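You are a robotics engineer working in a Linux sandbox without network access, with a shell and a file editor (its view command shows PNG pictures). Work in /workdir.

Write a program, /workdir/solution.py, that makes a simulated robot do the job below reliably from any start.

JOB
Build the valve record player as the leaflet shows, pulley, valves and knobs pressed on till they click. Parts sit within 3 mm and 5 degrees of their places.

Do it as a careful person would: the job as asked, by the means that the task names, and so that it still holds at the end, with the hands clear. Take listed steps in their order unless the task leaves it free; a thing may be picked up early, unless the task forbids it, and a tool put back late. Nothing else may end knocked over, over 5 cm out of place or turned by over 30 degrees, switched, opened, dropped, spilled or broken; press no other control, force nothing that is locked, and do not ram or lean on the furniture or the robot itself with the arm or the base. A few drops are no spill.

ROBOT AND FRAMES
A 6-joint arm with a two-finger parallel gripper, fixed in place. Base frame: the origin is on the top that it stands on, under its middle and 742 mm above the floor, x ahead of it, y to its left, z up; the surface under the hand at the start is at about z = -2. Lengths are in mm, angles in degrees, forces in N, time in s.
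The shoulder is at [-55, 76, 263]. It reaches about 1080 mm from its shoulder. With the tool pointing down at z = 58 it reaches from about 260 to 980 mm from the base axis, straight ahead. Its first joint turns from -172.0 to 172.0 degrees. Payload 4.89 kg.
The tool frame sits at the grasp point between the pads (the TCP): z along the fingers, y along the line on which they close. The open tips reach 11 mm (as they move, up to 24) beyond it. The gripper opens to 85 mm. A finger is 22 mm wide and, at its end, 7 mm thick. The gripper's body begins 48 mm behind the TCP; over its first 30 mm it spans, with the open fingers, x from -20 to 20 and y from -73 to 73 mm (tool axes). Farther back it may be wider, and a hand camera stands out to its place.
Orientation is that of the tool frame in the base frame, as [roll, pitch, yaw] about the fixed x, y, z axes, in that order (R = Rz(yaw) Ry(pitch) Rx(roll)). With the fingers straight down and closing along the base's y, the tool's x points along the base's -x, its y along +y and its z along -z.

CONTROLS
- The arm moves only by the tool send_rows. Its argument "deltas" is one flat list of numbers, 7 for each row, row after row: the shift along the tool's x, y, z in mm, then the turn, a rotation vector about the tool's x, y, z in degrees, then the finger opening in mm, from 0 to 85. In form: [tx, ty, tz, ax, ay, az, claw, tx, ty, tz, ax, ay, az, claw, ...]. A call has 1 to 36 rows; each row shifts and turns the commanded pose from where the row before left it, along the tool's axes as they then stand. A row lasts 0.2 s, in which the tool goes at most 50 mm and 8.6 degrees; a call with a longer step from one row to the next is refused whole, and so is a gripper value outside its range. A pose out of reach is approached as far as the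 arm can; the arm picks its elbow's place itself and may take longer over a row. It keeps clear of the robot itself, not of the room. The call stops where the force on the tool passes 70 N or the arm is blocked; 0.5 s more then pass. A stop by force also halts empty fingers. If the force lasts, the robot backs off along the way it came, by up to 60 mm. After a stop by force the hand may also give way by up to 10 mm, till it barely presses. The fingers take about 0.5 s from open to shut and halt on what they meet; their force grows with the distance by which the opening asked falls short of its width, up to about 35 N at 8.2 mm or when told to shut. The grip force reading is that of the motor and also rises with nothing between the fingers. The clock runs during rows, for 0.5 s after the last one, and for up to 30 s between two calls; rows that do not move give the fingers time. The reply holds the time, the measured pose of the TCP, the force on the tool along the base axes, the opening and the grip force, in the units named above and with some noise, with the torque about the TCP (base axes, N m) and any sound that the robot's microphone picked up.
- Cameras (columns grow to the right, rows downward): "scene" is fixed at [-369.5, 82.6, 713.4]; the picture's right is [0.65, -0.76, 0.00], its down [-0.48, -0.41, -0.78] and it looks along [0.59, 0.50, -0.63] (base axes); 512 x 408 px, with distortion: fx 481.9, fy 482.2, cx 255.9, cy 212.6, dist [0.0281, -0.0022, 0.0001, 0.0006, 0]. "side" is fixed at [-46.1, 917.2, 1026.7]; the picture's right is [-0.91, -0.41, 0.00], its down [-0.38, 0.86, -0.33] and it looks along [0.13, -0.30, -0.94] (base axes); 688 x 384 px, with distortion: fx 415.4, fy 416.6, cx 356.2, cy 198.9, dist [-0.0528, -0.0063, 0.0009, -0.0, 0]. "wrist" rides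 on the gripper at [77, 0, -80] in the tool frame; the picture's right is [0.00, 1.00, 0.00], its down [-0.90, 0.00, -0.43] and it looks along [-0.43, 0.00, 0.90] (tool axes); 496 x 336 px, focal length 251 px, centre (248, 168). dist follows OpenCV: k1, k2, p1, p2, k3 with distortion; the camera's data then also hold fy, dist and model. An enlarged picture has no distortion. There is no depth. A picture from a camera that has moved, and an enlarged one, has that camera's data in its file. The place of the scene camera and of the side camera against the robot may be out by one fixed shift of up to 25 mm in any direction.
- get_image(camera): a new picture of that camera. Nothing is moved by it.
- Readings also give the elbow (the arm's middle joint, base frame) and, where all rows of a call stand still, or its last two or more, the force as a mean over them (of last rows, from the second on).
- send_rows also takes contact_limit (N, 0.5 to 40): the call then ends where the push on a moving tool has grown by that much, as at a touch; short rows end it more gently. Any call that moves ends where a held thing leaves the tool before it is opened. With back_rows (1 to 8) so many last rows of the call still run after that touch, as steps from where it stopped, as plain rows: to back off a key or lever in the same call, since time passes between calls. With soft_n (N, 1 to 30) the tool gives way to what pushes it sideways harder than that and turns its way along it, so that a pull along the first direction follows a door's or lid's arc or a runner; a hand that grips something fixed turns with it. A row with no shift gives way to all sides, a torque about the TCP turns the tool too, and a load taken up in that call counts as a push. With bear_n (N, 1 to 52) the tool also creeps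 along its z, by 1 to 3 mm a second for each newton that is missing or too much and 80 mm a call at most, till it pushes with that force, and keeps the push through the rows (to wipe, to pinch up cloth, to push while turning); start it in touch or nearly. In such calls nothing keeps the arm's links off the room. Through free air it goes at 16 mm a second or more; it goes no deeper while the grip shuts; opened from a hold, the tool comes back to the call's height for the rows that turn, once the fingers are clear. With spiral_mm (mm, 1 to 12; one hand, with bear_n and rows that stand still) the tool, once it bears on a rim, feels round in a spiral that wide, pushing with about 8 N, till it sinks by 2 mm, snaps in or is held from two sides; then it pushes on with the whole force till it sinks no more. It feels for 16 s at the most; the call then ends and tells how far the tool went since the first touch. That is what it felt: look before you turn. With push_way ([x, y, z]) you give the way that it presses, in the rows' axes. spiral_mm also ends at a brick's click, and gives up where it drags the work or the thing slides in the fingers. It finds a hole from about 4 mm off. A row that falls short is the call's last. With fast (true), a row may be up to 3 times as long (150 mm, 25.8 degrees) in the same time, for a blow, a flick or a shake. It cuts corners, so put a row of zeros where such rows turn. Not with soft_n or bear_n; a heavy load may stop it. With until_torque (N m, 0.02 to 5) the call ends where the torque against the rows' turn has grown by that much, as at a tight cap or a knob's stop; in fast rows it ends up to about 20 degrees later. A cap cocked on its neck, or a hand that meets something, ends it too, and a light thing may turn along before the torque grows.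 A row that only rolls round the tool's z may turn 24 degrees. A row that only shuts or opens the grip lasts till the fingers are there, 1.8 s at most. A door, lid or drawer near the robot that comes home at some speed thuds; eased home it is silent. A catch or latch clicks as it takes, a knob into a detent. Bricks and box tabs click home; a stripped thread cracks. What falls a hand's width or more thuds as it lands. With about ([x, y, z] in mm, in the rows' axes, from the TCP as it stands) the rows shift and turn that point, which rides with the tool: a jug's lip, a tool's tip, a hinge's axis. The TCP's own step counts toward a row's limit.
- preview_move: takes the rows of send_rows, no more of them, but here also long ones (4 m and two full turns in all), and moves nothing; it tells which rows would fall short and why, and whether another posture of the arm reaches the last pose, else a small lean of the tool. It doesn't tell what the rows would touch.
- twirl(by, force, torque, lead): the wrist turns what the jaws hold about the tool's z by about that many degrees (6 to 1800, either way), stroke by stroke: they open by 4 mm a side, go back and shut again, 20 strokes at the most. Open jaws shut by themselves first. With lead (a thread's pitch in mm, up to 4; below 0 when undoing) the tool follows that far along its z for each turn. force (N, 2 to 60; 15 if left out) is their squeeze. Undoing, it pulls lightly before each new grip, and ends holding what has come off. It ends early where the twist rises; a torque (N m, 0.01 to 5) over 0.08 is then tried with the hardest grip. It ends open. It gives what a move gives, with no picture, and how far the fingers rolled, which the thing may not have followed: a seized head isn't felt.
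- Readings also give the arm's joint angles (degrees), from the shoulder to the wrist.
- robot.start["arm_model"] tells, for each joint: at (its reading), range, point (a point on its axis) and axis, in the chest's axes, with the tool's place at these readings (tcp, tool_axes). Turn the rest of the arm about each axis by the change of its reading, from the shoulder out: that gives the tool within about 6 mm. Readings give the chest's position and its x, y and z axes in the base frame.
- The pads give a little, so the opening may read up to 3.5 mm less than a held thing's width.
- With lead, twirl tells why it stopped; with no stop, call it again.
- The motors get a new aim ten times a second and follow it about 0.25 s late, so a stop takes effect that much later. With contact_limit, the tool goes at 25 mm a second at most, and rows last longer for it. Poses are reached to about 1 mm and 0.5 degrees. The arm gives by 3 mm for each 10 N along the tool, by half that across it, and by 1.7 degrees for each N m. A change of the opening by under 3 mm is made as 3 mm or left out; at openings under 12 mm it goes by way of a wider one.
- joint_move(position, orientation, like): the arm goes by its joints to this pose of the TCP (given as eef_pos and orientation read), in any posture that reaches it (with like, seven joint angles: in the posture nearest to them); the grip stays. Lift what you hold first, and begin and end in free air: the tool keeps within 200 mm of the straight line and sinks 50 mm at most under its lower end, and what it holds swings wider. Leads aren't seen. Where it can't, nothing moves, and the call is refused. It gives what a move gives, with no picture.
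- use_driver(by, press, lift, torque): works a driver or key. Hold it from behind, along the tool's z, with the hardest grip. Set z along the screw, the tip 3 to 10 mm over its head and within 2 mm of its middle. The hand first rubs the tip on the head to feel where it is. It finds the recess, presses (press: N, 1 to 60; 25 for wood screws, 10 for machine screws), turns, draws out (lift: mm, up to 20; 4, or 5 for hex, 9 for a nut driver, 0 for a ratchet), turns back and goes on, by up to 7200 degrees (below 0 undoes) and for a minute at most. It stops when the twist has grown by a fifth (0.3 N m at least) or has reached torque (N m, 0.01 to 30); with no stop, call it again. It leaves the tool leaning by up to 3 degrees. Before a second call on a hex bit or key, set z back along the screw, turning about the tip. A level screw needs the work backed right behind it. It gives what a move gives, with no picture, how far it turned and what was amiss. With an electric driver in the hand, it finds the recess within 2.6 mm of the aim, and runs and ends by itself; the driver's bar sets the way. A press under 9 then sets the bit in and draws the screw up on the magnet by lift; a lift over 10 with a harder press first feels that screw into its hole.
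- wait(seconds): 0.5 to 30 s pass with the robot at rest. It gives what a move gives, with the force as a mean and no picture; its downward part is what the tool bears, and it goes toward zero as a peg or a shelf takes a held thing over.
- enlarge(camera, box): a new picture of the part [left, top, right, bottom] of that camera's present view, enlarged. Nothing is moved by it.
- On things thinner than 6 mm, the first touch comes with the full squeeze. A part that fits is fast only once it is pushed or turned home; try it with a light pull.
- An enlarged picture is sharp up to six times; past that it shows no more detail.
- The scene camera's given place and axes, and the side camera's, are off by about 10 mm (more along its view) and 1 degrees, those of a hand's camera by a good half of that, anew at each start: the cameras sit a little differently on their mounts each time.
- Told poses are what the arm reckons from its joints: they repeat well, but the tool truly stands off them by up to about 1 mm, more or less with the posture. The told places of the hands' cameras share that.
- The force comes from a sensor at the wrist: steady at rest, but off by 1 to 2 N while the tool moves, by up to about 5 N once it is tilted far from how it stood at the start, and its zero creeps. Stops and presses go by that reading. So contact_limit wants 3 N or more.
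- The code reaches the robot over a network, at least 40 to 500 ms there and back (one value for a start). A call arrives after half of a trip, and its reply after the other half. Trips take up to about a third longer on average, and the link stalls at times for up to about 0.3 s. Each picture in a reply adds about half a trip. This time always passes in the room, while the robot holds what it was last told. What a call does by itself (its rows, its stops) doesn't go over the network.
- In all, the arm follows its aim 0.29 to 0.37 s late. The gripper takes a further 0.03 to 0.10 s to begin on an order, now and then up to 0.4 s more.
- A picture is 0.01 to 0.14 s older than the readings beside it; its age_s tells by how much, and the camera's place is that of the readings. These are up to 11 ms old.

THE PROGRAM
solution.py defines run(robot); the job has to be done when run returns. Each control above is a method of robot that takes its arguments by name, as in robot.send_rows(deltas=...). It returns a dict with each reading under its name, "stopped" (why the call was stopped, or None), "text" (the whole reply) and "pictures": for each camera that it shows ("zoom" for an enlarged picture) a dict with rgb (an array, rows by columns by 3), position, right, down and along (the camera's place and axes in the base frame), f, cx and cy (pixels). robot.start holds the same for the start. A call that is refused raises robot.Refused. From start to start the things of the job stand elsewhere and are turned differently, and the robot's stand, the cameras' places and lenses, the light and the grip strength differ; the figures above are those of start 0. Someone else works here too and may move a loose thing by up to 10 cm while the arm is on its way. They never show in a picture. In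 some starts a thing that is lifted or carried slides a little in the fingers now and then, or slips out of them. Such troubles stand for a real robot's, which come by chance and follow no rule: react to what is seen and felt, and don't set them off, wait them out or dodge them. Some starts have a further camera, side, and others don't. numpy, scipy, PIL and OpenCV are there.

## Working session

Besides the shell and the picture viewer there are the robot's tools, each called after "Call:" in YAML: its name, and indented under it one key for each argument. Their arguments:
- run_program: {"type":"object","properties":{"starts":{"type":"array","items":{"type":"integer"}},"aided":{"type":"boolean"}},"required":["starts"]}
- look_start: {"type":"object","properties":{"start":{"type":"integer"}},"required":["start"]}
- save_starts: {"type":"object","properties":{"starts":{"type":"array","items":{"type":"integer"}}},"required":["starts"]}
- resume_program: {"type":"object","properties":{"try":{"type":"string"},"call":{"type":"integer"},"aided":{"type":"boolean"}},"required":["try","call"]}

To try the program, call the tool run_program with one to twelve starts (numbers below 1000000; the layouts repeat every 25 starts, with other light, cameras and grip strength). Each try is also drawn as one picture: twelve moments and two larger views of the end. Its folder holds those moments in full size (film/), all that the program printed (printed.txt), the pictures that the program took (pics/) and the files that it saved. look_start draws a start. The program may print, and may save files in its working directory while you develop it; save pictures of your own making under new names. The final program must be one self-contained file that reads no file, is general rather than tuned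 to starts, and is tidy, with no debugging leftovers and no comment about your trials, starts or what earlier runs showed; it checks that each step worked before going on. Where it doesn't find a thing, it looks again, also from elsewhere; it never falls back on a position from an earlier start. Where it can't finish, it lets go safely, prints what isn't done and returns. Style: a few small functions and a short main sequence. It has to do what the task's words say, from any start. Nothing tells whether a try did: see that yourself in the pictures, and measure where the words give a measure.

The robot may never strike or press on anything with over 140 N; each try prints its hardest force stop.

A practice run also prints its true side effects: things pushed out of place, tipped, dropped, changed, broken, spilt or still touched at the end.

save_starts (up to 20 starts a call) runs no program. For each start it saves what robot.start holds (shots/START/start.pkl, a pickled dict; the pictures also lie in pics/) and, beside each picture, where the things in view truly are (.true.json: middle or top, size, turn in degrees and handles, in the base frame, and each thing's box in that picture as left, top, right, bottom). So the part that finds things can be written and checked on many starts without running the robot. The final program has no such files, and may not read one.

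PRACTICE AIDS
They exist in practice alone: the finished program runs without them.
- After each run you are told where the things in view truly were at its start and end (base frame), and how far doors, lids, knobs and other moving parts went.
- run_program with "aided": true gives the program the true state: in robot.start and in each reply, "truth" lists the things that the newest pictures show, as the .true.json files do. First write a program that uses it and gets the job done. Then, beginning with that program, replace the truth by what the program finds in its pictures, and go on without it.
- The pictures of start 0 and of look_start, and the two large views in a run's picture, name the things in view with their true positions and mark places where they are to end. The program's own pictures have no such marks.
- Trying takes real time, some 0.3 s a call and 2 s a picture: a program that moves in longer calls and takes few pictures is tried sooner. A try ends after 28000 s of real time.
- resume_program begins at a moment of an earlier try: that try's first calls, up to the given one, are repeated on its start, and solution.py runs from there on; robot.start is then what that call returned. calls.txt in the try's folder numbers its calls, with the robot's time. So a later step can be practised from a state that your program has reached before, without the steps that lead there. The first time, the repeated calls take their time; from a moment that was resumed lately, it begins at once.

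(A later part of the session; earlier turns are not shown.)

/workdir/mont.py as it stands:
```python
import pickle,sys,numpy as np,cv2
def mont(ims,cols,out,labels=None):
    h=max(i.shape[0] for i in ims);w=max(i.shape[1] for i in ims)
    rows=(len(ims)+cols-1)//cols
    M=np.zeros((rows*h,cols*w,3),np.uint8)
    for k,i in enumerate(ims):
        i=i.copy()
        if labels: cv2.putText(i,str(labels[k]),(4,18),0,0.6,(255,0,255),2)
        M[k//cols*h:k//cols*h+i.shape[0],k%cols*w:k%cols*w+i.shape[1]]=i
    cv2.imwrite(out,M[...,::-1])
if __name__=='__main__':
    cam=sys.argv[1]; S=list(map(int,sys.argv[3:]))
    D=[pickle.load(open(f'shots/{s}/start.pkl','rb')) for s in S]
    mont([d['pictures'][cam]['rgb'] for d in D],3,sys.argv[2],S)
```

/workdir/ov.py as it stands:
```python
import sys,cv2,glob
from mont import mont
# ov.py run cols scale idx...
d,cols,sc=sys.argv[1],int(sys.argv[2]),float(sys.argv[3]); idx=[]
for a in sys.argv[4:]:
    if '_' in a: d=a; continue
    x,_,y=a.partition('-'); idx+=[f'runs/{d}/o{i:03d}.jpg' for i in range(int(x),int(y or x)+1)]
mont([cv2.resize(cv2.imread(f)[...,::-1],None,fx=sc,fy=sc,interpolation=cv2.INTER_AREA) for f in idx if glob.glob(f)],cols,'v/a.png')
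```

Call:
run_program:
  starts: [0,1,2,4,6,7,10,11,14,16,22,23]
  aided: true

```text
start 0: the program ran to its end; ended at 1390 s after 1145 calls; force stops 0; side effects: none; picture: runs/034_start0/film.png
truly, at the start (base frame, mm): main bearing middle [-8.0, 359.0, 13.0], turned 18.0 degrees; spindle hub middle [139.0, 284.0, 45.0], turned -94.0 degrees; drive motor middle [74.0, 354.0, 60.0], turned -94.0 degrees; vinyl single middle [345.0, 902.0, 48.0], turned -94.0 degrees; idler wheel middle [148.0, 414.0, 41.0], turned -94.0 degrees; arm pillar middle [358.0, 400.0, 49.0], turned -94.0 degrees; platter middle [158.0, 914.0, 34.0], turned -94.0 degrees; record weight middle [209.0, 279.0, 45.0], turned -94.0 degrees; tone arm middle [103.0, 632.0, 29.0], turned -4.0 degrees; arm rest middle [353.0, 335.0, 50.0], turned -94.0 degrees; counterweight middle [349.0, 270.0, 42.0], turned -94.0 degrees; motor pulley middle [70.0, 289.0, 41.0], turned -94.0 degrees; radio valve middle [288.0, 404.0, 58.0], turned -94.0 degrees; radio valve middle [283.0, 339.0, 58.0], turned -94.0 degrees; radio valve middle [279.0, 275.0, 58.0], turned -94.0 degrees; control knob middle [218.0, 409.0, 43.0], turned -94.0 degrees
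truly, at the end (base frame, mm): main bearing middle [272.0, 661.0, 40.0], turned 11.0 degrees; spindle hub middle [272.0, 661.0, 65.0], turned -31.0 degrees; drive motor middle [365.0, 744.0, 48.0], turned -65.0 degrees; vinyl single middle [345.0, 902.0, 48.0], turned -94.0 degrees; idler wheel middle [355.0, 721.0, 67.0], turned -49.0 degrees; arm pillar middle [358.0, 400.0, 49.0], turned -94.0 degrees; platter middle [272.0, 661.0, 74.0], turned -101.0 degrees; record weight middle [209.0, 279.0, 45.0], turned -94.0 degrees; tone arm middle [103.0, 632.0, 29.0], turned -4.0 degrees; arm rest middle [353.0, 335.0, 50.0], turned -94.0 degrees; counterweight middle [349.0, 270.0, 42.0], turned -94.0 degrees; motor pulley middle [365.0, 744.0, 67.0], turned -63.0 degrees; radio valve middle [359.0, 481.0, 80.0], turned -94.0 degrees; radio valve middle [317.0, 483.0, 80.0], turned -94.0 degrees; radio valve middle [274.0, 486.0, 80.0], turned -93.0 degrees; control knob middle [231.0, 490.0, 58.0], turned -98.0 degrees
Setback with the drive motor: test drop.
Setback with the spindle hub: test drop.
Setback with the platter: test drop.
Setback with the control knob: test drop.
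Setback with the control knob: the control knob lies where the hand cannot take it.
Setback with the control knob: the control knob lies where the hand cannot take it.
Setback with the control knob: the control knob lies where the hand cannot take it.
Setback with the control knob: the control knob lies where the hand cannot take it.
Setback with the control knob: the control knob lies where the hand cannot take it.
Setback with the control knob: the control knob lies where the hand cannot take it.
Setback with the control knob: the control knob lies where the hand cannot take it.
Setback with the control knob: the control knob lies where the hand cannot take it.
Setback with the control knob: the control knob lies where the hand cannot take it.
Setback with the control knob: the control knob lies where the hand cannot take it.
Setback with the control knob: the control knob lies where the hand cannot take it.
Stopped: the control knob will not go home. Not done: control knob, arm rest, arm pillar, tone arm, counterweight, record, record weight.

start 1: the program ran to its end; ended at 1212 s after 946 calls; force stops 0; side effects: none; picture: runs/034_start1/film.png
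truly, at the start (base frame, mm): main bearing middle [335.0, 379.0, 13.0], turned 83.0 degrees; spindle hub middle [373.0, 333.0, 43.0], turned 147.0 degrees; drive motor middle [329.0, 219.0, 60.0], turned -130.0 degrees; vinyl single middle [869.0, 505.0, 48.0], turned -130.0 degrees; idler wheel middle [424.0, 225.0, 41.0], turned -130.0 degrees; arm pillar middle [586.0, 91.0, 49.0], turned -130.0 degrees; platter middle [724.0, 625.0, 34.0], turned -130.0 degrees; record weight middle [395.0, 80.0, 45.0], turned -130.0 degrees; tone arm middle [515.0, 429.0, 29.0], turned -40.0 degrees; arm rest middle [544.0, 41.0, 50.0], turned -130.0 degrees; counterweight middle [503.0, -9.0, 42.0], turned -130.0 degrees; motor pulley middle [287.0, 169.0, 41.0], turned -130.0 degrees; radio valve middle [532.0, 135.0, 58.0], turned -130.0 degrees; radio valve middle [490.0, 85.0, 58.0], turned -130.0 degrees; radio valve middle [449.0, 35.0, 58.0], turned -130.0 degrees; control knob middle [478.0, 180.0, 43.0], turned -130.0 degrees
truly, at the end (base frame, mm): main bearing middle [669.0, 352.0, 40.0], turned 72.0 degrees; spindle hub middle [669.0, 352.0, 65.0], turned 29.0 degrees; drive motor middle [793.0, 366.0, 48.0], turned -100.0 degrees; vinyl single middle [669.0, 353.0, 77.0], turned -124.0 degrees; idler wheel middle [771.0, 353.0, 67.0], turned -85.0 degrees; arm pillar middle [643.0, 216.0, 61.0], turned -70.0 degrees; platter middle [669.0, 352.0, 74.0], turned -130.0 degrees; record weight middle [668.0, 353.0, 88.0], turned -130.0 degrees; tone arm middle [597.0, 255.0, 87.0], turned -131.0 degrees; arm rest middle [570.0, 276.0, 61.0], turned -130.0 degrees; counterweight middle [667.0, 195.0, 90.0], turned -130.0 degrees; motor pulley middle [793.0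, 366.0, 67.0], turned -110.0 degrees; radio valve middle [635.0, 156.0, 80.0], turned -130.0 degrees; radio valve middle [602.0, 183.0, 80.0], turned -130.0 degrees; radio valve middle [570.0, 209.0, 80.0], turned -130.0 degrees; control knob middle [536.0, 237.0, 58.0], turned -130.0 degrees
Setback with the motor pulley: test drop.
Setback with the spindle hub: test drop.
Setback with the tone arm: test drop.
Setback with the counterweight: the hand was stopped, or lost what it held.
The record player is built.

start 2: the program ran to its end; ended at 1214 s after 494 calls; force stops 0; side effects: none; picture: runs/034_start2/film.png
truly, at the start (base frame, mm): main bearing middle [254.0, 293.0, 13.0], turned 53.0 degrees; spindle hub middle [319.0, 166.0, 45.0], turned -129.0 degrees; drive motor middle [306.0, 260.0, 60.0], turned -129.0 degrees; vinyl single middle [843.0, 552.0, 48.0], turned -129.0 degrees; idler wheel middle [401.0, 267.0, 41.0], turned -129.0 degrees; arm pillar middle [564.0, 134.0, 49.0], turned -129.0 degrees; platter middle [697.0, 670.0, 34.0], turned -129.0 degrees; record weight middle [374.0, 122.0, 45.0], turned -129.0 degrees; tone arm middle [490.0, 471.0, 29.0], turned -39.0 degrees; arm rest middle [523.0, 84.0, 50.0], turned -129.0 degrees; counterweight middle [482.0, 33.0, 42.0], turned -129.0 degrees; motor pulley middle [265.0, 210.0, 41.0], turned -129.0 degrees; radio valve middle [510.0, 179.0, 58.0], turned -129.0 degrees; radio valve middle [469.0, 128.0, 58.0], turned -129.0 degrees; radio valve middle [428.0, 78.0, 58.0], turned -129.0 degrees; control knob middle [456.0, 223.0, 43.0], turned -129.0 degrees
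truly, at the end (base frame, mm): main bearing middle [646.0, 397.0, 40.0], turned 43.0 degrees; spindle hub middle [468.0, 267.0, 47.0], turned -177.0 degrees; drive motor middle [768.0, 410.0, 48.0], turned -95.0 degrees; vinyl single middle [843.0, 552.0, 48.0], turned -129.0 degrees; idler wheel middle [401.0, 267.0, 41.0], turned -129.0 degrees; arm pillar middle [564.0, 134.0, 49.0], turned -129.0 degrees; platter middle [697.0, 670.0, 34.0], turned -129.0 degrees; record weight middle [374.0, 122.0, 45.0], turned -129.0 degrees; tone arm middle [490.0, 471.0, 29.0], turned -39.0 degrees; arm rest middle [523.0, 84.0, 50.0], turned -129.0 degrees; counterweight middle [482.0, 33.0, 42.0], turned -129.0 degrees; motor pulley middle [768.0, 410.0, 67.0], turned -98.0 degrees; radio valve middle [510.0, 179.0, 58.0], turned -129.0 degrees; radio valve middle [469.0, 128.0, 58.0], turned -129.0 degrees; radio valve middle [428.0, 78.0, 58.0], turned -129.0 degrees; control knob middle [456.0, 223.0, 43.0], turned -129.0 degrees
Setback with the spindle hub: test drop.
Stopped: the spindle hub is not to be found. Not done: spindle hub, idler wheel, platter, radio valve, radio valve, radio valve, control knob, control knob, arm rest, arm pillar, tone arm, counterweight, record, record weight.

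start 4: the program ran to its end; ended at 1521 s after 1076 calls; force stops 0; side effects: none; picture: runs/034_start4/film.png
truly, at the start (base frame, mm): main bearing middle [24.0, 473.0, 22.0], turned 36.0 degrees; spindle hub middle [142.0, 271.0, 45.0], turned -86.0 degrees; drive motor middle [67.0, 331.0, 60.0], turned -86.0 degrees; vinyl single middle [263.0, 910.0, 48.0], turned -86.0 degrees; idler wheel middle [133.0, 400.0, 41.0], turned -86.0 degrees; arm pillar middle [342.0, 415.0, 49.0], turned -86.0 degrees; platter middle [75.0, 898.0, 34.0], turned -86.0 degrees; record weight middle [211.0, 275.0, 45.0], turned -86.0 degrees; tone arm middle [58.0, 611.0, 29.0], turned 4.0 degrees; arm rest middle [347.0, 350.0, 50.0], turned -86.0 degrees; counterweight middle [351.0, 285.0, 42.0], turned -86.0 degrees; motor pulley middle [72.0, 266.0, 41.0], turned -86.0 degrees; radio valve middle [272.0, 410.0, 58.0], turned -86.0 degrees; radio valve middle [277.0, 345.0, 58.0], turned -86.0 degrees; radio valve middle [281.0, 280.0, 58.0], turned -86.0 degrees; control knob middle [203.0, 405.0, 43.0], turned -86.0 degrees
truly, at the end (base frame, mm): main bearing middle [224.0, 663.0, 40.0], turned -72.0 degrees; spindle hub middle [224.0, 663.0, 65.0], turned 34.0 degrees; drive motor middle [303.0, 756.0, 48.0], turned -56.0 degrees; vinyl single middle [263.0, 910.0, 48.0], turned -86.0 degrees; idler wheel middle [296.0, 733.0, 67.0], turned -41.0 degrees; arm pillar middle [342.0, 415.0, 49.0], turned -86.0 degrees; platter middle [224.0, 663.0, 74.0], turned -86.0 degrees; record weight middle [211.0, 275.0, 45.0], turned -86.0 degrees; tone arm middle [58.0, 611.0, 29.0], turned 4.0 degrees; arm rest middle [347.0, 350.0, 50.0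], turned -86.0 degrees; counterweight middle [351.0, 285.0, 42.0], turned -86.0 degrees; motor pulley middle [303.0, 756.0, 67.0], turned -101.0 degrees; radio valve middle [272.0, 453.0, 18.0], turned -90.0 degrees; radio valve middle [277.0, 345.0, 58.0], turned -86.0 degrees; radio valve middle [281.0, 280.0, 58.0], turned -86.0 degrees; control knob middle [203.0, 405.0, 43.0], turned -86.0 degrees
Setback with the main bearing: the main bearing has been moved.
Setback with the main bearing: test drop.
Setback with the radio valve: test drop.
Setback with the radio valve: the radio valve lies where the hand cannot take it.
Setback with the radio valve: the radio valve lies where the hand cannot take it.
Setback with the radio valve: the radio valve lies where the hand cannot take it.
Setback with the radio valve: the radio valve lies where the hand cannot take it.
Setback with the radio valve: the radio valve lies where the hand cannot take it.
Setback with the radio valve: the radio valve lies where the hand cannot take it.
Setback with the radio valve: the radio valve lies where the hand cannot take it.
Setback with the radio valve: the radio valve lies where the hand cannot take it.
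Setback with the radio valve: the radio valve lies where the hand cannot take it.
Setback with the radio valve: the radio valve lies where the hand cannot take it.
Setback with the radio valve: the radio valve lies where the hand cannot take it.
Stopped: the radio valve will not go home. Not done: radio valve, radio valve, radio valve, control knob, control knob, arm rest, arm pillar, tone arm, counterweight, record, record weight.

start 6: the program ran to its end; ended at 1260 s after 1060 calls; force stops 0; side effects: none; picture: runs/034_start6/film.png
truly, at the start (base frame, mm): main bearing middle [86.0, 508.0, 22.0], turned -171.0 degrees; spindle hub middle [-32.0, 375.0, 34.0], turned 174.0 degrees; drive motor middle [57.0, 379.0, 60.0], turned -95.0 degrees; vinyl single middle [335.0, 924.0, 48.0], turned -95.0 degrees; idler wheel middle [132.0, 438.0, 41.0], turned -95.0 degrees; arm pillar middle [341.0, 422.0, 49.0], turned -95.0 degrees; platter middle [147.0, 939.0, 34.0], turned -95.0 degrees; record weight middle [191.0, 303.0, 45.0], turned -95.0 degrees; tone arm middle [89.0, 657.0, 29.0], turned -5.0 degrees; arm rest middle [336.0, 357.0, 50.0], turned -95.0 degrees; counterweight middle [331.0, 292.0, 42.0], turned -95.0 degrees; motor pulley middle [52.0, 314.0, 41.0], turned -95.0 degrees; radio valve middle [271.0, 427.0, 58.0], turned -95.0 degrees; radio valve middle [266.0, 362.0, 58.0], turned -95.0 degrees; radio valve middle [261.0, 298.0, 58.0], turned -95.0 degrees; control knob middle [202.0, 433.0, 43.0], turned -95.0 degrees
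truly, at the end (base frame, mm): main bearing middle [260.0, 685.0, 40.0], turned -171.0 degrees; spindle hub middle [260.0, 685.0, 65.0], turned 169.0 degrees; drive motor middle [353.0, 766.0, 48.0], turned -64.0 degrees; vinyl single middle [260.0, 684.0, 77.0], turned -87.0 degrees; idler wheel middle [342.0, 744.0, 67.0], turned -50.0 degrees; arm pillar middle [317.0, 557.0, 61.0], turned 78.0 degrees; platter middle [260.0, 685.0, 74.0], turned -139.0 degrees; record weight middle [260.0, 685.0, 88.0], turned -94.0 degrees; tone arm middle [256.0, 561.0, 87.0], turned -94.0 degrees; arm rest middle [222.0, 565.0, 61.0], turned -94.0 degrees; counterweight middle [348.0, 555.0, 90.0], turned -95.0 degrees; motor pulley middle [353.0, 766.0, 67.0], turned -64.0 degrees; radio valve middle [344.0, 503.0, 80.0], turned -94.0 degrees; radio valve middle [302.0, 506.0, 80.0], turned -94.0 degrees; radio valve middle [261.0, 510.0, 80.0], turned -95.0 degrees; control knob middle [216.0, 513.0, 58.0], turned -94.0 degrees
Setback with the arm pillar: test drop.
The record player is built.

start 7: the program ran to its end; ended at 2626 s after 1258 calls; force stops 0; side effects: none; picture: runs/034_start7/film.png
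truly, at the start (base frame, mm): main bearing middle [312.0, 421.0, 13.0], turned -30.0 degrees; spindle hub middle [277.0, 190.0, 45.0], turned -134.0 degrees; drive motor middle [272.0, 286.0, 60.0], turned -134.0 degrees; vinyl single middle [832.0, 532.0, 48.0], turned -134.0 degrees; idler wheel middle [367.0, 284.0, 41.0], turned -134.0 degrees; arm pillar middle [519.0, 139.0, 49.0], turned -134.0 degrees; platter middle [696.0, 662.0, 34.0], turned -134.0 degrees; record weight middle [328.0, 142.0, 45.0], turned -134.0 degrees; tone arm middle [473.0, 481.0, 29.0], turned -44.0 degrees; arm rest middle [474.0, 92.0, 50.0], turned -134.0 degrees; counterweight middle [429.0, 45.0, 42.0], turned -134.0 degrees; motor pulley middle [227.0, 239.0, 41.0], turned -134.0 degrees; radio valve middle [469.0, 187.0, 58.0], turned -134.0 degrees; radio valve middle [424.0, 140.0, 58.0], turned -134.0 degrees; radio valve middle [379.0, 93.0, 58.0], turned -134.0 degrees; control knob middle [418.0, 236.0, 43.0], turned -134.0 degrees
truly, at the end (base frame, mm): main bearing middle [621.0, 393.0, 40.0], turned 151.0 degrees; spindle hub middle [621.0, 393.0, 65.0], turned -134.0 degrees; drive motor middle [745.0, 398.0, 48.0], turned 140.0 degrees; vinyl single middle [832.0, 532.0, 48.0], turned -134.0 degrees; idler wheel middle [723.0, 387.0, 67.0], turned -89.0 degrees; arm pillar middle [586.0, 259.0, 61.0], turned 166.0 degrees; platter middle [621.0, 394.0, 74.0], turned -141.0 degrees; record weight middle [328.0, 142.0, 45.0], turned -134.0 degrees; tone arm middle [492.0, 403.0, 62.0], turned -111.0 degrees; arm rest middle [517.0, 325.0, 62.0], turned -134.0 degrees; counterweight middle [429.0, 45.0, 42.0], turned -134.0 degrees; motor pulley middle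 [745.0, 398.0, 67.0], turned -104.0 degrees; radio valve middle [573.0, 200.0, 80.0], turned -134.0 degrees; radio valve middle [543.0, 229.0, 80.0], turned -134.0 degrees; radio valve middle [512.0, 258.0, 80.0], turned -134.0 degrees; control knob middle [480.0, 289.0, 58.0], turned -134.0 degrees
Setback with the drive motor: test drop.
Setback with the drive motor: the drive motor lies where the hand cannot take it.
Setback with the main bearing: test drop.
Setback with the main bearing: something keeps the fingers from the main bearing.
Setback with the main bearing: something keeps the fingers from the main bearing.
Setback with the main bearing: something keeps the fingers from the main bearing.
Setback with the platter: test drop.
Setback with the tone arm: the tone arm has been moved.
Setback with the tone arm: test drop.
Stopped: the tone arm is not to be found. Not done: tone arm, counterweight, record, record weight.

start 10: the program ran to its end; ended at 1678 s after 813 calls; force stops 0; side effects: none; picture: runs/034_start10/film.png
truly, at the start (base frame, mm): main bearing middle [55.0, 526.0, 10.0], turned 56.0 degrees; spindle hub middle [190.0, 339.0, 45.0], turned -91.0 degrees; drive motor middle [120.0, 405.0, 60.0], turned -91.0 degrees; vinyl single middle [361.0, 967.0, 48.0], turned -91.0 degrees; idler wheel middle [191.0, 469.0, 41.0], turned -91.0 degrees; arm pillar middle [401.0, 467.0, 49.0], turned -91.0 degrees; platter middle [173.0, 969.0, 34.0], turned -91.0 degrees; record weight middle [260.0, 338.0, 45.0], turned -91.0 degrees; tone arm middle [134.0, 685.0, 29.0], turned -1.0 degrees; arm rest middle [400.0, 402.0, 50.0], turned -91.0 degrees; counterweight middle [400.0, 337.0, 42.0], turned -91.0 degrees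; motor pulley middle [120.0, 340.0, 41.0], turned -91.0 degrees; radio valve middle [331.0, 467.0, 58.0], turned -91.0 degrees; radio valve middle [330.0, 402.0, 58.0], turned -91.0 degrees; radio valve middle [330.0, 337.0, 58.0], turned -91.0 degrees; control knob middle [261.0, 468.0, 43.0], turned -91.0 degrees
truly, at the end (base frame, mm): main bearing middle [301.0, 723.0, 40.0], turned 14.0 degrees; spindle hub middle [301.0, 722.0, 65.0], turned -91.0 degrees; drive motor middle [389.0, 810.0, 48.0], turned -78.0 degrees; vinyl single middle [361.0, 967.0, 48.0], turned -91.0 degrees; idler wheel middle [380.0, 787.0, 67.0], turned -46.0 degrees; arm pillar middle [401.0, 467.0, 49.0], turned -91.0 degrees; platter middle [301.0, 722.0, 74.0], turned -166.0 degrees; record weight middle [260.0, 338.0, 45.0], turned -91.0 degrees; tone arm middle [134.0, 685.0, 29.0], turned -1.0 degrees; arm rest middle [400.0, 402.0, 50.0], turned -91.0 degrees; counterweight middle [400.0, 337.0, 42.0], turned -91.0 degrees; motor pulley middle [389.0, 810.0, 67.0], turned -59.0 degrees; radio valve middle [397.0, 547.0, 81.0], turned -91.0 degrees; radio valve middle [355.0, 548.0, 80.0], turned 9.0 degrees; radio valve middle [313.0, 549.0, 80.0], turned -91.0 degrees; control knob middle [269.0, 549.0, 58.0], turned -90.0 degrees
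Setback with the drive motor: the drive motor has been moved.
Setback with the radio valve: test drop.
Setback with the radio valve: test drop.
Setback with the control knob: test drop.
Setback with the control knob: the control knob lies where the hand cannot take it.
Setback with the control knob: the control knob lies where the hand cannot take it.
Setback with the control knob: the control knob lies where the hand cannot take it.
Setback with the control knob: the control knob lies where the hand cannot take it.
Setback with the control knob: the control knob lies where the hand cannot take it.
Setback with the control knob: the control knob lies where the hand cannot take it.
Setback with the control knob: the control knob lies where the hand cannot take it.
Setback with the control knob: the control knob lies where the hand cannot take it.
Setback with the control knob: the control knob lies where the hand cannot take it.
Setback with the control knob: the control knob lies where the hand cannot take it.
Setback with the control knob: the control knob lies where the hand cannot take it.
Stopped: the control knob will not go home. Not done: control knob, arm rest, arm pillar, tone arm, counterweight, record, record weight.

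start 11: the program ran to its end; ended at 1171 s after 1124 calls; force stops 0; side effects: none; picture: runs/034_start11/film.png
truly, at the start (base frame, mm): main bearing middle [339.0, 396.0, 22.0], turned 65.0 degrees; spindle hub middle [300.0, 185.0, 45.0], turned -130.0 degrees; drive motor middle [287.0, 279.0, 60.0], turned -130.0 degrees; vinyl single middle [828.0, 565.0, 48.0], turned -130.0 degrees; idler wheel middle [383.0, 285.0, 41.0], turned -130.0 degrees; arm pillar middle [544.0, 151.0, 49.0], turned -130.0 degrees; platter middle [684.0, 685.0, 34.0], turned -130.0 degrees; record weight middle [354.0, 140.0, 45.0], turned -130.0 degrees; tone arm middle [474.0, 488.0, 29.0], turned -40.0 degrees; arm rest middle [503.0, 101.0, 50.0], turned -130.0 degrees; counterweight middle [461.0, 51.0, 42.0], turned -130.0 degrees; motor pulley middle [246.0, 229.0, 41.0], turned -130.0 degrees; radio valve middle [490.0, 195.0, 58.0], turned -130.0 degrees; radio valve middle [449.0, 145.0, 58.0], turned -130.0 degrees; radio valve middle [407.0, 95.0, 58.0], turned -130.0 degrees; control knob middle [437.0, 240.0, 43.0], turned -130.0 degrees
truly, at the end (base frame, mm): main bearing middle [629.0, 413.0, 40.0], turned 65.0 degrees; spindle hub middle [629.0, 413.0, 65.0], turned -130.0 degrees; drive motor middle [752.0, 425.0, 48.0], turned -100.0 degrees; vinyl single middle [629.0, 413.0, 77.0], turned -127.0 degrees; idler wheel middle [730.0, 412.0, 67.0], turned -85.0 degrees; arm pillar middle [602.0, 275.0, 61.0], turned -70.0 degrees; platter middle [629.0, 413.0, 74.0], turned -174.0 degrees; record weight middle [629.0, 414.0, 88.0], turned -130.0 degrees; tone arm middle [556.0, 314.0, 87.0], turned -130.0 degrees; arm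 rest middle [529.0, 336.0, 61.0], turned -130.0 degrees; counterweight middle [626.0, 255.0, 90.0], turned -130.0 degrees; motor pulley middle [752.0, 425.0, 67.0], turned -86.0 degrees; radio valve middle [593.0, 215.0, 80.0], turned -130.0 degrees; radio valve middle [561.0, 242.0, 80.0], turned -130.0 degrees; radio valve middle [529.0, 269.0, 80.0], turned -130.0 degrees; control knob middle [495.0, 297.0, 58.0], turned -130.0 degrees
Setback with the main bearing: test drop.
Setback with the motor pulley: test drop.
Setback with the platter: test drop.
The record player is built.

start 14: the program ran to its end; ended at 2968 s after 961 calls; force stops 0; side effects: none; picture: runs/034_start14/film.png
truly, at the start (base frame, mm): main bearing middle [23.0, 387.0, 13.0], turned -177.0 degrees; spindle hub middle [156.0, 307.0, 45.0], turned -86.0 degrees; drive motor middle [82.0, 367.0, 60.0], turned -86.0 degrees; vinyl single middle [277.0, 947.0, 48.0], turned -86.0 degrees; idler wheel middle [147.0, 437.0, 41.0], turned -86.0 degrees; arm pillar middle [357.0, 451.0, 49.0], turned -86.0 degrees; platter middle [90.0, 934.0, 34.0], turned -86.0 degrees; record weight middle [226.0, 312.0, 45.0], turned -86.0 degrees; tone arm middle [73.0, 648.0, 29.0], turned 4.0 degrees; arm rest middle [361.0, 386.0, 50.0], turned -86.0 degrees; counterweight middle [366.0, 322.0, 42.0], turned -86.0 degrees; motor pulley middle [86.0, 303.0, 41.0], turned -86.0 degrees; radio valve middle [287.0, 447.0, 58.0], turned -86.0 degrees; radio valve middle [291.0, 382.0, 58.0], turned -86.0 degrees; radio valve middle [296.0, 317.0, 58.0], turned -86.0 degrees; control knob middle [217.0, 442.0, 43.0], turned -86.0 degrees
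truly, at the end (base frame, mm): main bearing middle [237.0, 699.0, 40.0], turned 171.0 degrees; spindle hub middle [193.0, 473.0, 51.0], turned -87.0 degrees; drive motor middle [318.0, 793.0, 48.0], turned -65.0 degrees; vinyl single middle [277.0, 947.0, 48.0], turned -86.0 degrees; idler wheel middle [147.0, 437.0, 41.0], turned -86.0 degrees; arm pillar middle [357.0, 451.0, 49.0], turned -86.0 degrees; platter middle [90.0, 934.0, 34.0], turned -86.0 degrees; record weight middle [226.0, 312.0, 45.0], turned -86.0 degrees; tone arm middle [73.0, 648.0, 29.0], turned 4.0 degrees; arm rest middle [361.0, 386.0, 50.0], turned -86.0 degrees; counterweight middle [366.0, 322.0, 42.0], turned -86.0 degrees; motor pulley middle [318.0, 793.0, 67.0], turned -56.0 degrees; radio valve middle [287.0, 447.0, 58.0], turned -86.0 degrees; radio valve middle [291.0, 382.0, 58.0], turned -86.0 degrees; radio valve middle [296.0, 317.0, 58.0], turned -86.0 degrees; control knob middle [217.0, 442.0, 43.0], turned -86.0 degrees
Setback with the drive motor: test drop.
Setback with the spindle hub: test drop.
Setback with the spindle hub: the spindle hub has been moved.
Setback with the spindle hub: the spindle hub has been moved.
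Setback with the spindle hub: the spindle hub has been moved.
Setback with the spindle hub: the spindle hub has been moved.
Stopped: the spindle hub is not to be found. Not done: spindle hub, idler wheel, platter, radio valve, radio valve, radio valve, control knob, control knob, arm rest, arm pillar, tone arm, counterweight, record, record weight.

start 16: the program ran to its end; ended at 950 s after 876 calls; force stops 0; side effects: none; picture: runs/034_start16/film.png
truly, at the start (base frame, mm): main bearing middle [49.0, 512.0, 13.0], turned 27.0 degrees; spindle hub middle [20.0, 443.0, 23.0], turned 32.0 degrees; drive motor middle [87.0, 360.0, 60.0], turned -97.0 degrees; vinyl single middle [386.0, 893.0, 48.0], turned -97.0 degrees; idler wheel middle [164.0, 416.0, 41.0], turned -97.0 degrees; arm pillar middle [373.0, 391.0, 49.0], turned -97.0 degrees; platter middle [199.0, 916.0, 34.0], turned -97.0 degrees; record weight middle [219.0, 279.0, 45.0], turned -97.0 degrees; tone arm middle [130.0, 637.0, 29.0], turned -7.0 degrees; arm rest middle [365.0, 327.0, 50.0], turned -97.0 degrees; counterweight middle [358.0, 262.0, 42.0], turned -97.0 degrees; motor pulley middle [80.0, 295.0, 41.0], turned -97.0 degrees; radio valve middle [303.0, 400.0, 58.0], turned -97.0 degrees; radio valve middle [296.0, 335.0, 58.0], turned -97.0 degrees; radio valve middle [288.0, 271.0, 58.0], turned -97.0 degrees; control knob middle [234.0, 408.0, 43.0], turned -97.0 degrees
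truly, at the end (base frame, mm): main bearing middle [302.0, 657.0, 40.0], turned 20.0 degrees; spindle hub middle [302.0, 657.0, 65.0], turned 17.0 degrees; drive motor middle [398.0, 735.0, 48.0], turned -67.0 degrees; vinyl single middle [303.0, 657.0, 77.0], turned -94.0 degrees; idler wheel middle [387.0, 712.0, 67.0], turned -52.0 degrees; arm pillar middle [355.0, 528.0, 61.0], turned -23.0 degrees; platter middle [303.0, 657.0, 74.0], turned -142.0 degrees; record weight middle [302.0, 658.0, 88.0], turned -97.0 degrees; tone arm middle [295.0, 534.0, 87.0], turned -96.0 degrees; arm rest middle [260.0, 539.0, 61.0], turned -96.0 degrees; counterweight middle [386.0, 525.0, 90.0], turned -97.0 degrees; motor pulley middle [398.0, 735.0, 67.0], turned -66.0 degrees; radio valve middle [379.0, 473.0, 80.0], turned -97.0 degrees; radio valve middle [337.0, 477.0, 80.0], turned -97.0 degrees; radio valve middle [295.0, 482.0, 80.0], turned -97.0 degrees; control knob middle [252.0, 488.0, 58.0], turned -95.0 degrees
The record player is built.

start 22: the program ran to its end; ended at 1797 s after 1289 calls; force stops 0; side effects: none; picture: runs/034_start22/film.png
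truly, at the start (base frame, mm): main bearing middle [91.0, 462.0, 22.0], turned -105.0 degrees; spindle hub middle [171.0, 276.0, 45.0], turned -94.0 degrees; drive motor middle [105.0, 345.0, 60.0], turned -94.0 degrees; vinyl single middle [373.0, 895.0, 48.0], turned -94.0 degrees; idler wheel middle [179.0, 406.0, 41.0], turned -94.0 degrees; arm pillar middle [388.0, 393.0, 49.0], turned -94.0 degrees; platter middle [185.0, 906.0, 34.0], turned -94.0 degrees; record weight middle [241.0, 272.0, 45.0], turned -94.0 degrees; tone arm middle [132.0, 624.0, 29.0], turned -4.0 degrees; arm rest middle [384.0, 328.0, 50.0], turned -94.0 degrees; counterweight middle [380.0, 263.0, 42.0], turned -94.0 degrees; motor pulley middle [101.0, 280.0, 41.0], turned -94.0 degrees; radio valve middle [318.0, 397.0, 58.0], turned -94.0 degrees; radio valve middle [314.0, 332.0, 58.0], turned -94.0 degrees; radio valve middle [310.0, 267.0, 58.0], turned -94.0 degrees; control knob middle [249.0, 401.0, 43.0], turned -94.0 degrees
truly, at the end (base frame, mm): main bearing middle [302.0, 654.0, 40.0], turned -168.0 degrees; spindle hub middle [301.0, 654.0, 65.0], turned -93.0 degrees; drive motor middle [393.0, 737.0, 48.0], turned -40.0 degrees; vinyl single middle [373.0, 895.0, 48.0], turned -94.0 degrees; idler wheel middle [384.0, 714.0, 67.0], turned -32.0 degrees; arm pillar middle [388.0, 393.0, 49.0], turned -94.0 degrees; platter middle [302.0, 654.0, 74.0], turned -108.0 degrees; record weight middle [241.0, 272.0, 45.0], turned -94.0 degrees; tone arm middle [132.0, 624.0, 29.0], turned -4.0 degrees; arm rest middle [384.0, 328.0, 50.0], turned -94.0 degrees; counterweight middle [380.0, 263.0, 42.0], turned -94.0 degrees; motor pulley middle [393.0, 737.0,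 67.0], turned -63.0 degrees; radio valve middle [390.0, 474.0, 80.0], turned -94.0 degrees; radio valve middle [348.0, 476.0, 80.0], turned -93.0 degrees; radio valve middle [306.0, 479.0, 80.0], turned -93.0 degrees; control knob middle [262.0, 482.0, 58.0], turned -80.0 degrees
Setback with the drive motor: test drop.
Setback with the main bearing: test drop.
Setback with the idler wheel: test drop.
Setback with the control knob: the control knob has been moved.
Setback with the control knob: test drop.
Setback with the control knob: the control knob lies where the hand cannot take it.
Setback with the control knob: the control knob lies where the hand cannot take it.
Setback with the control knob: the control knob lies where the hand cannot take it.
Setback with the control knob: the control knob lies where the hand cannot take it.
Setback with the control knob: the control knob lies where the hand cannot take it.
Setback with the control knob: the control knob lies where the hand cannot take it.
Setback with the control knob: the control knob lies where the hand cannot take it.
Setback with the control knob: the control knob lies where the hand cannot take it.
Setback with the control knob: the control knob lies where the hand cannot take it.
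Setback with the control knob: the control knob lies where the hand cannot take it.
Setback with the control knob: the control knob lies where the hand cannot take it.
Stopped: the control knob will not go home. Not done: control knob, arm rest, arm pillar, tone arm, counterweight, record, record weight.

start 23: the program ran to its end; ended at 1036 s after 830 calls; force stops 0; side effects: none; picture: runs/034_start23/film.png
truly, at the start (base frame, mm): main bearing middle [378.0, 221.0, 13.0], turned -91.0 degrees; spindle hub middle [373.0, 46.0, 45.0], turned -139.0 degrees; drive motor middle [376.0, 141.0, 60.0], turned -139.0 degrees; vinyl single middle [956.0, 336.0, 48.0], turned -139.0 degrees; idler wheel middle [471.0, 131.0, 41.0], turned -139.0 degrees; arm pillar middle [609.0, -27.0, 49.0], turned -139.0 degrees; platter middle [832.0, 478.0, 34.0], turned -139.0 degrees; record weight middle [419.0, -7.0, 45.0], turned -139.0 degrees; tone arm middle [594.0, 318.0, 29.0], turned -49.0 degrees; arm rest middle [560.0, -70.0, 50.0], turned -139.0 degrees; counterweight middle [511.0, -112.0, 42.0], turned -139.0 degrees; motor pulley middle [327.0, 99.0, 41.0], turned -139.0 degrees; radio valve middle [563.0, 26.0, 58.0], turned -139.0 degrees; radio valve middle [514.0, -17.0, 58.0], turned -139.0 degrees; radio valve middle [465.0, -60.0, 58.0], turned -139.0 degrees; control knob middle [517.0, 79.0, 43.0], turned -139.0 degrees
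truly, at the end (base frame, mm): main bearing middle [734.0, 217.0, 40.0], turned -94.0 degrees; spindle hub middle [734.0, 217.0, 65.0], turned -139.0 degrees; drive motor middle [858.0, 210.0, 48.0], turned -108.0 degrees; vinyl single middle [734.0, 217.0, 77.0], turned -130.0 degrees; idler wheel middle [835.0, 202.0, 67.0], turned -94.0 degrees; arm pillar middle [687.0, 87.0, 61.0], turned 177.0 degrees; platter middle [734.0, 217.0, 74.0], turned -138.0 degrees; record weight middle [734.0, 218.0, 88.0], turned -139.0 degrees; tone arm middle [648.0, 132.0, 87.0], turned -139.0 degrees; arm rest middle [624.0, 158.0, 61.0], turned -138.0 degrees; counterweight middle [709.0, 63.0, 90.0], turned -139.0 degrees; motor pulley middle [858.0, 210.0, 67.0], turned -108.0 degrees; radio valve middle [668.0, 29.0, 80.0], turned -139.0 degrees; radio valve middle [641.0, 60.0, 80.0], turned -139.0 degrees; radio valve middle [613.0, 92.0, 80.0], turned -139.0 degrees; control knob middle [584.0, 125.0, 58.0], turned -139.0 degrees
Setback with the platter: test drop.
Setback with the control knob: the control knob has been moved.
Setback with the arm pillar: test drop.
The record player is built.
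```

```bash
cd /workdir && grep -c injected runs/034*/log.txt | tr '\n' ' '; for s in 0 2 4 7 10 14 22; do echo == $s; f=runs/034_start$s/log.txt; n=$(grep -n injected $f | tail -1 | cut -d: -f1); tail -n +$n $f | grep -E "injected|examined|view.*examine" | awk '/examined/{e=$0;next} /view/{if(e){print "v"$3, e; e=""};next} {print}' | head -5 | sed 's/  */ /g' | cut -c1-130; done
```

```text
runs/034_start0/log.txt:4 runs/034_start1/log.txt:3 runs/034_start10/log.txt:3 runs/034_start11/log.txt:3 runs/034_start14/log.txt:2 runs/034_start16/log.txt:0 runs/034_start2/log.txt:1 runs/034_start22/log.txt:4 runs/034_start23/log.txt:2 runs/034_start4/log.txt:2 runs/034_start6/log.txt:1 runs/034_start7/log.txt:4 == 0
 887.5 TROUBLE injected control knob 11 14 [173.48 -72.08 116.18]
v77 896.7 examined [187.55 -88.48 54.41] 85.66 -4.16 0.23 true (-14.2 58.9 3.0) tilt 0
v80 922.4 examined [211.27 -52.47 15.09] 179.43 -1.16 0.87 true (-37.9 22.9 42.3) tilt 0
v82 963.7 examined [211.25 -52.44 15.08] 179.49 -0.7 0.82 true (-37.9 22.8 42.3) tilt 0
v84 1005.0 examined [211.16 -52.69 15.02] 179.9 -1.6 0.8 true (-37.8 23.1 42.4) tilt 0
== 2
 330.2 TROUBLE injected spindle hub 12 24 [191.44 -53.4 161.03]
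v40 340.1 examined [212.13 -55.33 41.67] 78.29 8.27 0.31 true (-0.1 0.3 4.9) tilt 75
v43 388.5 examined [206.88 -52.44 33.23] 80.4 -0.5 0.21 true (5.2 -2.6 13.3) tilt 75
v45 427.6 examined [205.41 -51.8 29.69] 72.03 -4.01 0.27 true (6.6 -3.2 16.8) tilt 75
v47 466.9 examined [226.4 -59.17 65.46] 81.62 4.35 0.2 true (-14.4 4.2 -18.9) tilt 75
== 4
 954.7 TROUBLE injected radio valve 8 13 [173.14 98.66 133.66]
v59 966.1 examined [173.13 95.36 80.07] 7.04 -0.94 0.37 true (37.7 -60.2 -62.5) tilt 91
v62 1008.2 examined [211.47 33.75 18.59] 88.52 -0.59 0.72 true (-0.7 1.4 -0.9) tilt 91
v64 1052.2 examined [211.6 34.54 18.01] 91.59 0.5 0.72 true (-0.8 0.6 -0.3) tilt 91
v66 1096.2 examined [211.55 34.07 17.85] 90.86 0.27 0.78 true (-0.8 1.1 -0.2) tilt 91
== 7
1482.2 TROUBLE injected tone arm 11 18 [ 93.77 -33.77 139.94]
v114 1491.8 examined [ 86.31 -53. 64.1 ] 179.01 6.94 0.18 true (-3.6 -46.5 -2.9) tilt 50
v117 1556.5 examined [ 42.59 -53.41 95.81] 177.24 8.49 0.24 true (40.2 -46.1 -34.6) tilt 50
v119 1595.0 examined [-74.49 11.4 92.79] 90.27 4.65 0.19 true (157.2 -110.9 -31.5) tilt 50
v123 1667.7 examined [ 81.96 -99.18 61.55] 0.0 5.05 0.34 true (0.8 -0.4 -0.3) tilt 50
== 10
1110.7 TROUBLE injected control knob 11 15 [174.18 -71.84 125.37]
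v80 1121.9 examined [199.44 -52.65 71.67] 71.19 8.68 0.24 true (-25.7 22.4 -14.0) tilt 0
v83 1151.2 examined [208.65 -63.57 18.12] 91.19 -1.25 0.63 true (-34.9 33.3 39.6) tilt 0
v85 1195.5 examined [207.68 -63.36 15.72] 90.6 -2.34 0.65 true (-34.0 33.1 41.9) tilt 0
v87 1239.7 examined [207.67 -63.18 15.63] 91.38 -2.51 0.6 true (-34.0 32.9 42.0) tilt 0
== 14
 423.7 TROUBLE injected spindle hub 13 24 [164.6 -46.45 161.4 ]
v45 433.3 examined [172.16 -37.27 88.33] 175.04 5.78 0.13 true (50.0 -23.2 -38.3) tilt 15
v48 476.2 examined [223.01 -59.52 42.51] 179.61 1.99 0.38 true (-0.8 -1.0 7.5) tilt 15
v52 532.6 examined [220.64 -60.45 42.42] 172.32 -1.53 0.47 true (1.6 -0.0 7.6) tilt 15
v54 571.4 examined [221.7 -59.99 49.02] 5.86 6.43 0.41 true (0.5 -0.5 1.0) tilt 15
== 22
 970.8 TROUBLE injected control knob 11 14 [173.41 -72.26 115.63]
v87 980.5 examined [186.69 -89.02 61.28] 87.94 0.61 0.3 true (-13.2 60.1 -3.6) tilt 0
v90 1008.4 examined [210.18 32.09 18.35] 87.42 -0.65 0.6 true (-36.7 -61.1 39.3) tilt 0
v92 1050.3 examined [210.41 32.21 18.31] 87.72 -0.33 0.61 true (-36.9 -61.2 39.3) tilt 0
v94 1094.3 examined [210.35 32.31 18.35] 87.38 -0.79 0.58 true (-36.8 -61.3 39.3) tilt 0
```

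```bash
cd /workdir && python ov.py 034_start0 4 0.75 82 83 034_start2 40 41 034_start4 64 65 034_start7 123 124 034_start10 85 86 034_start14 54 55 034_start22 92 93
```

```text
(no output)
```

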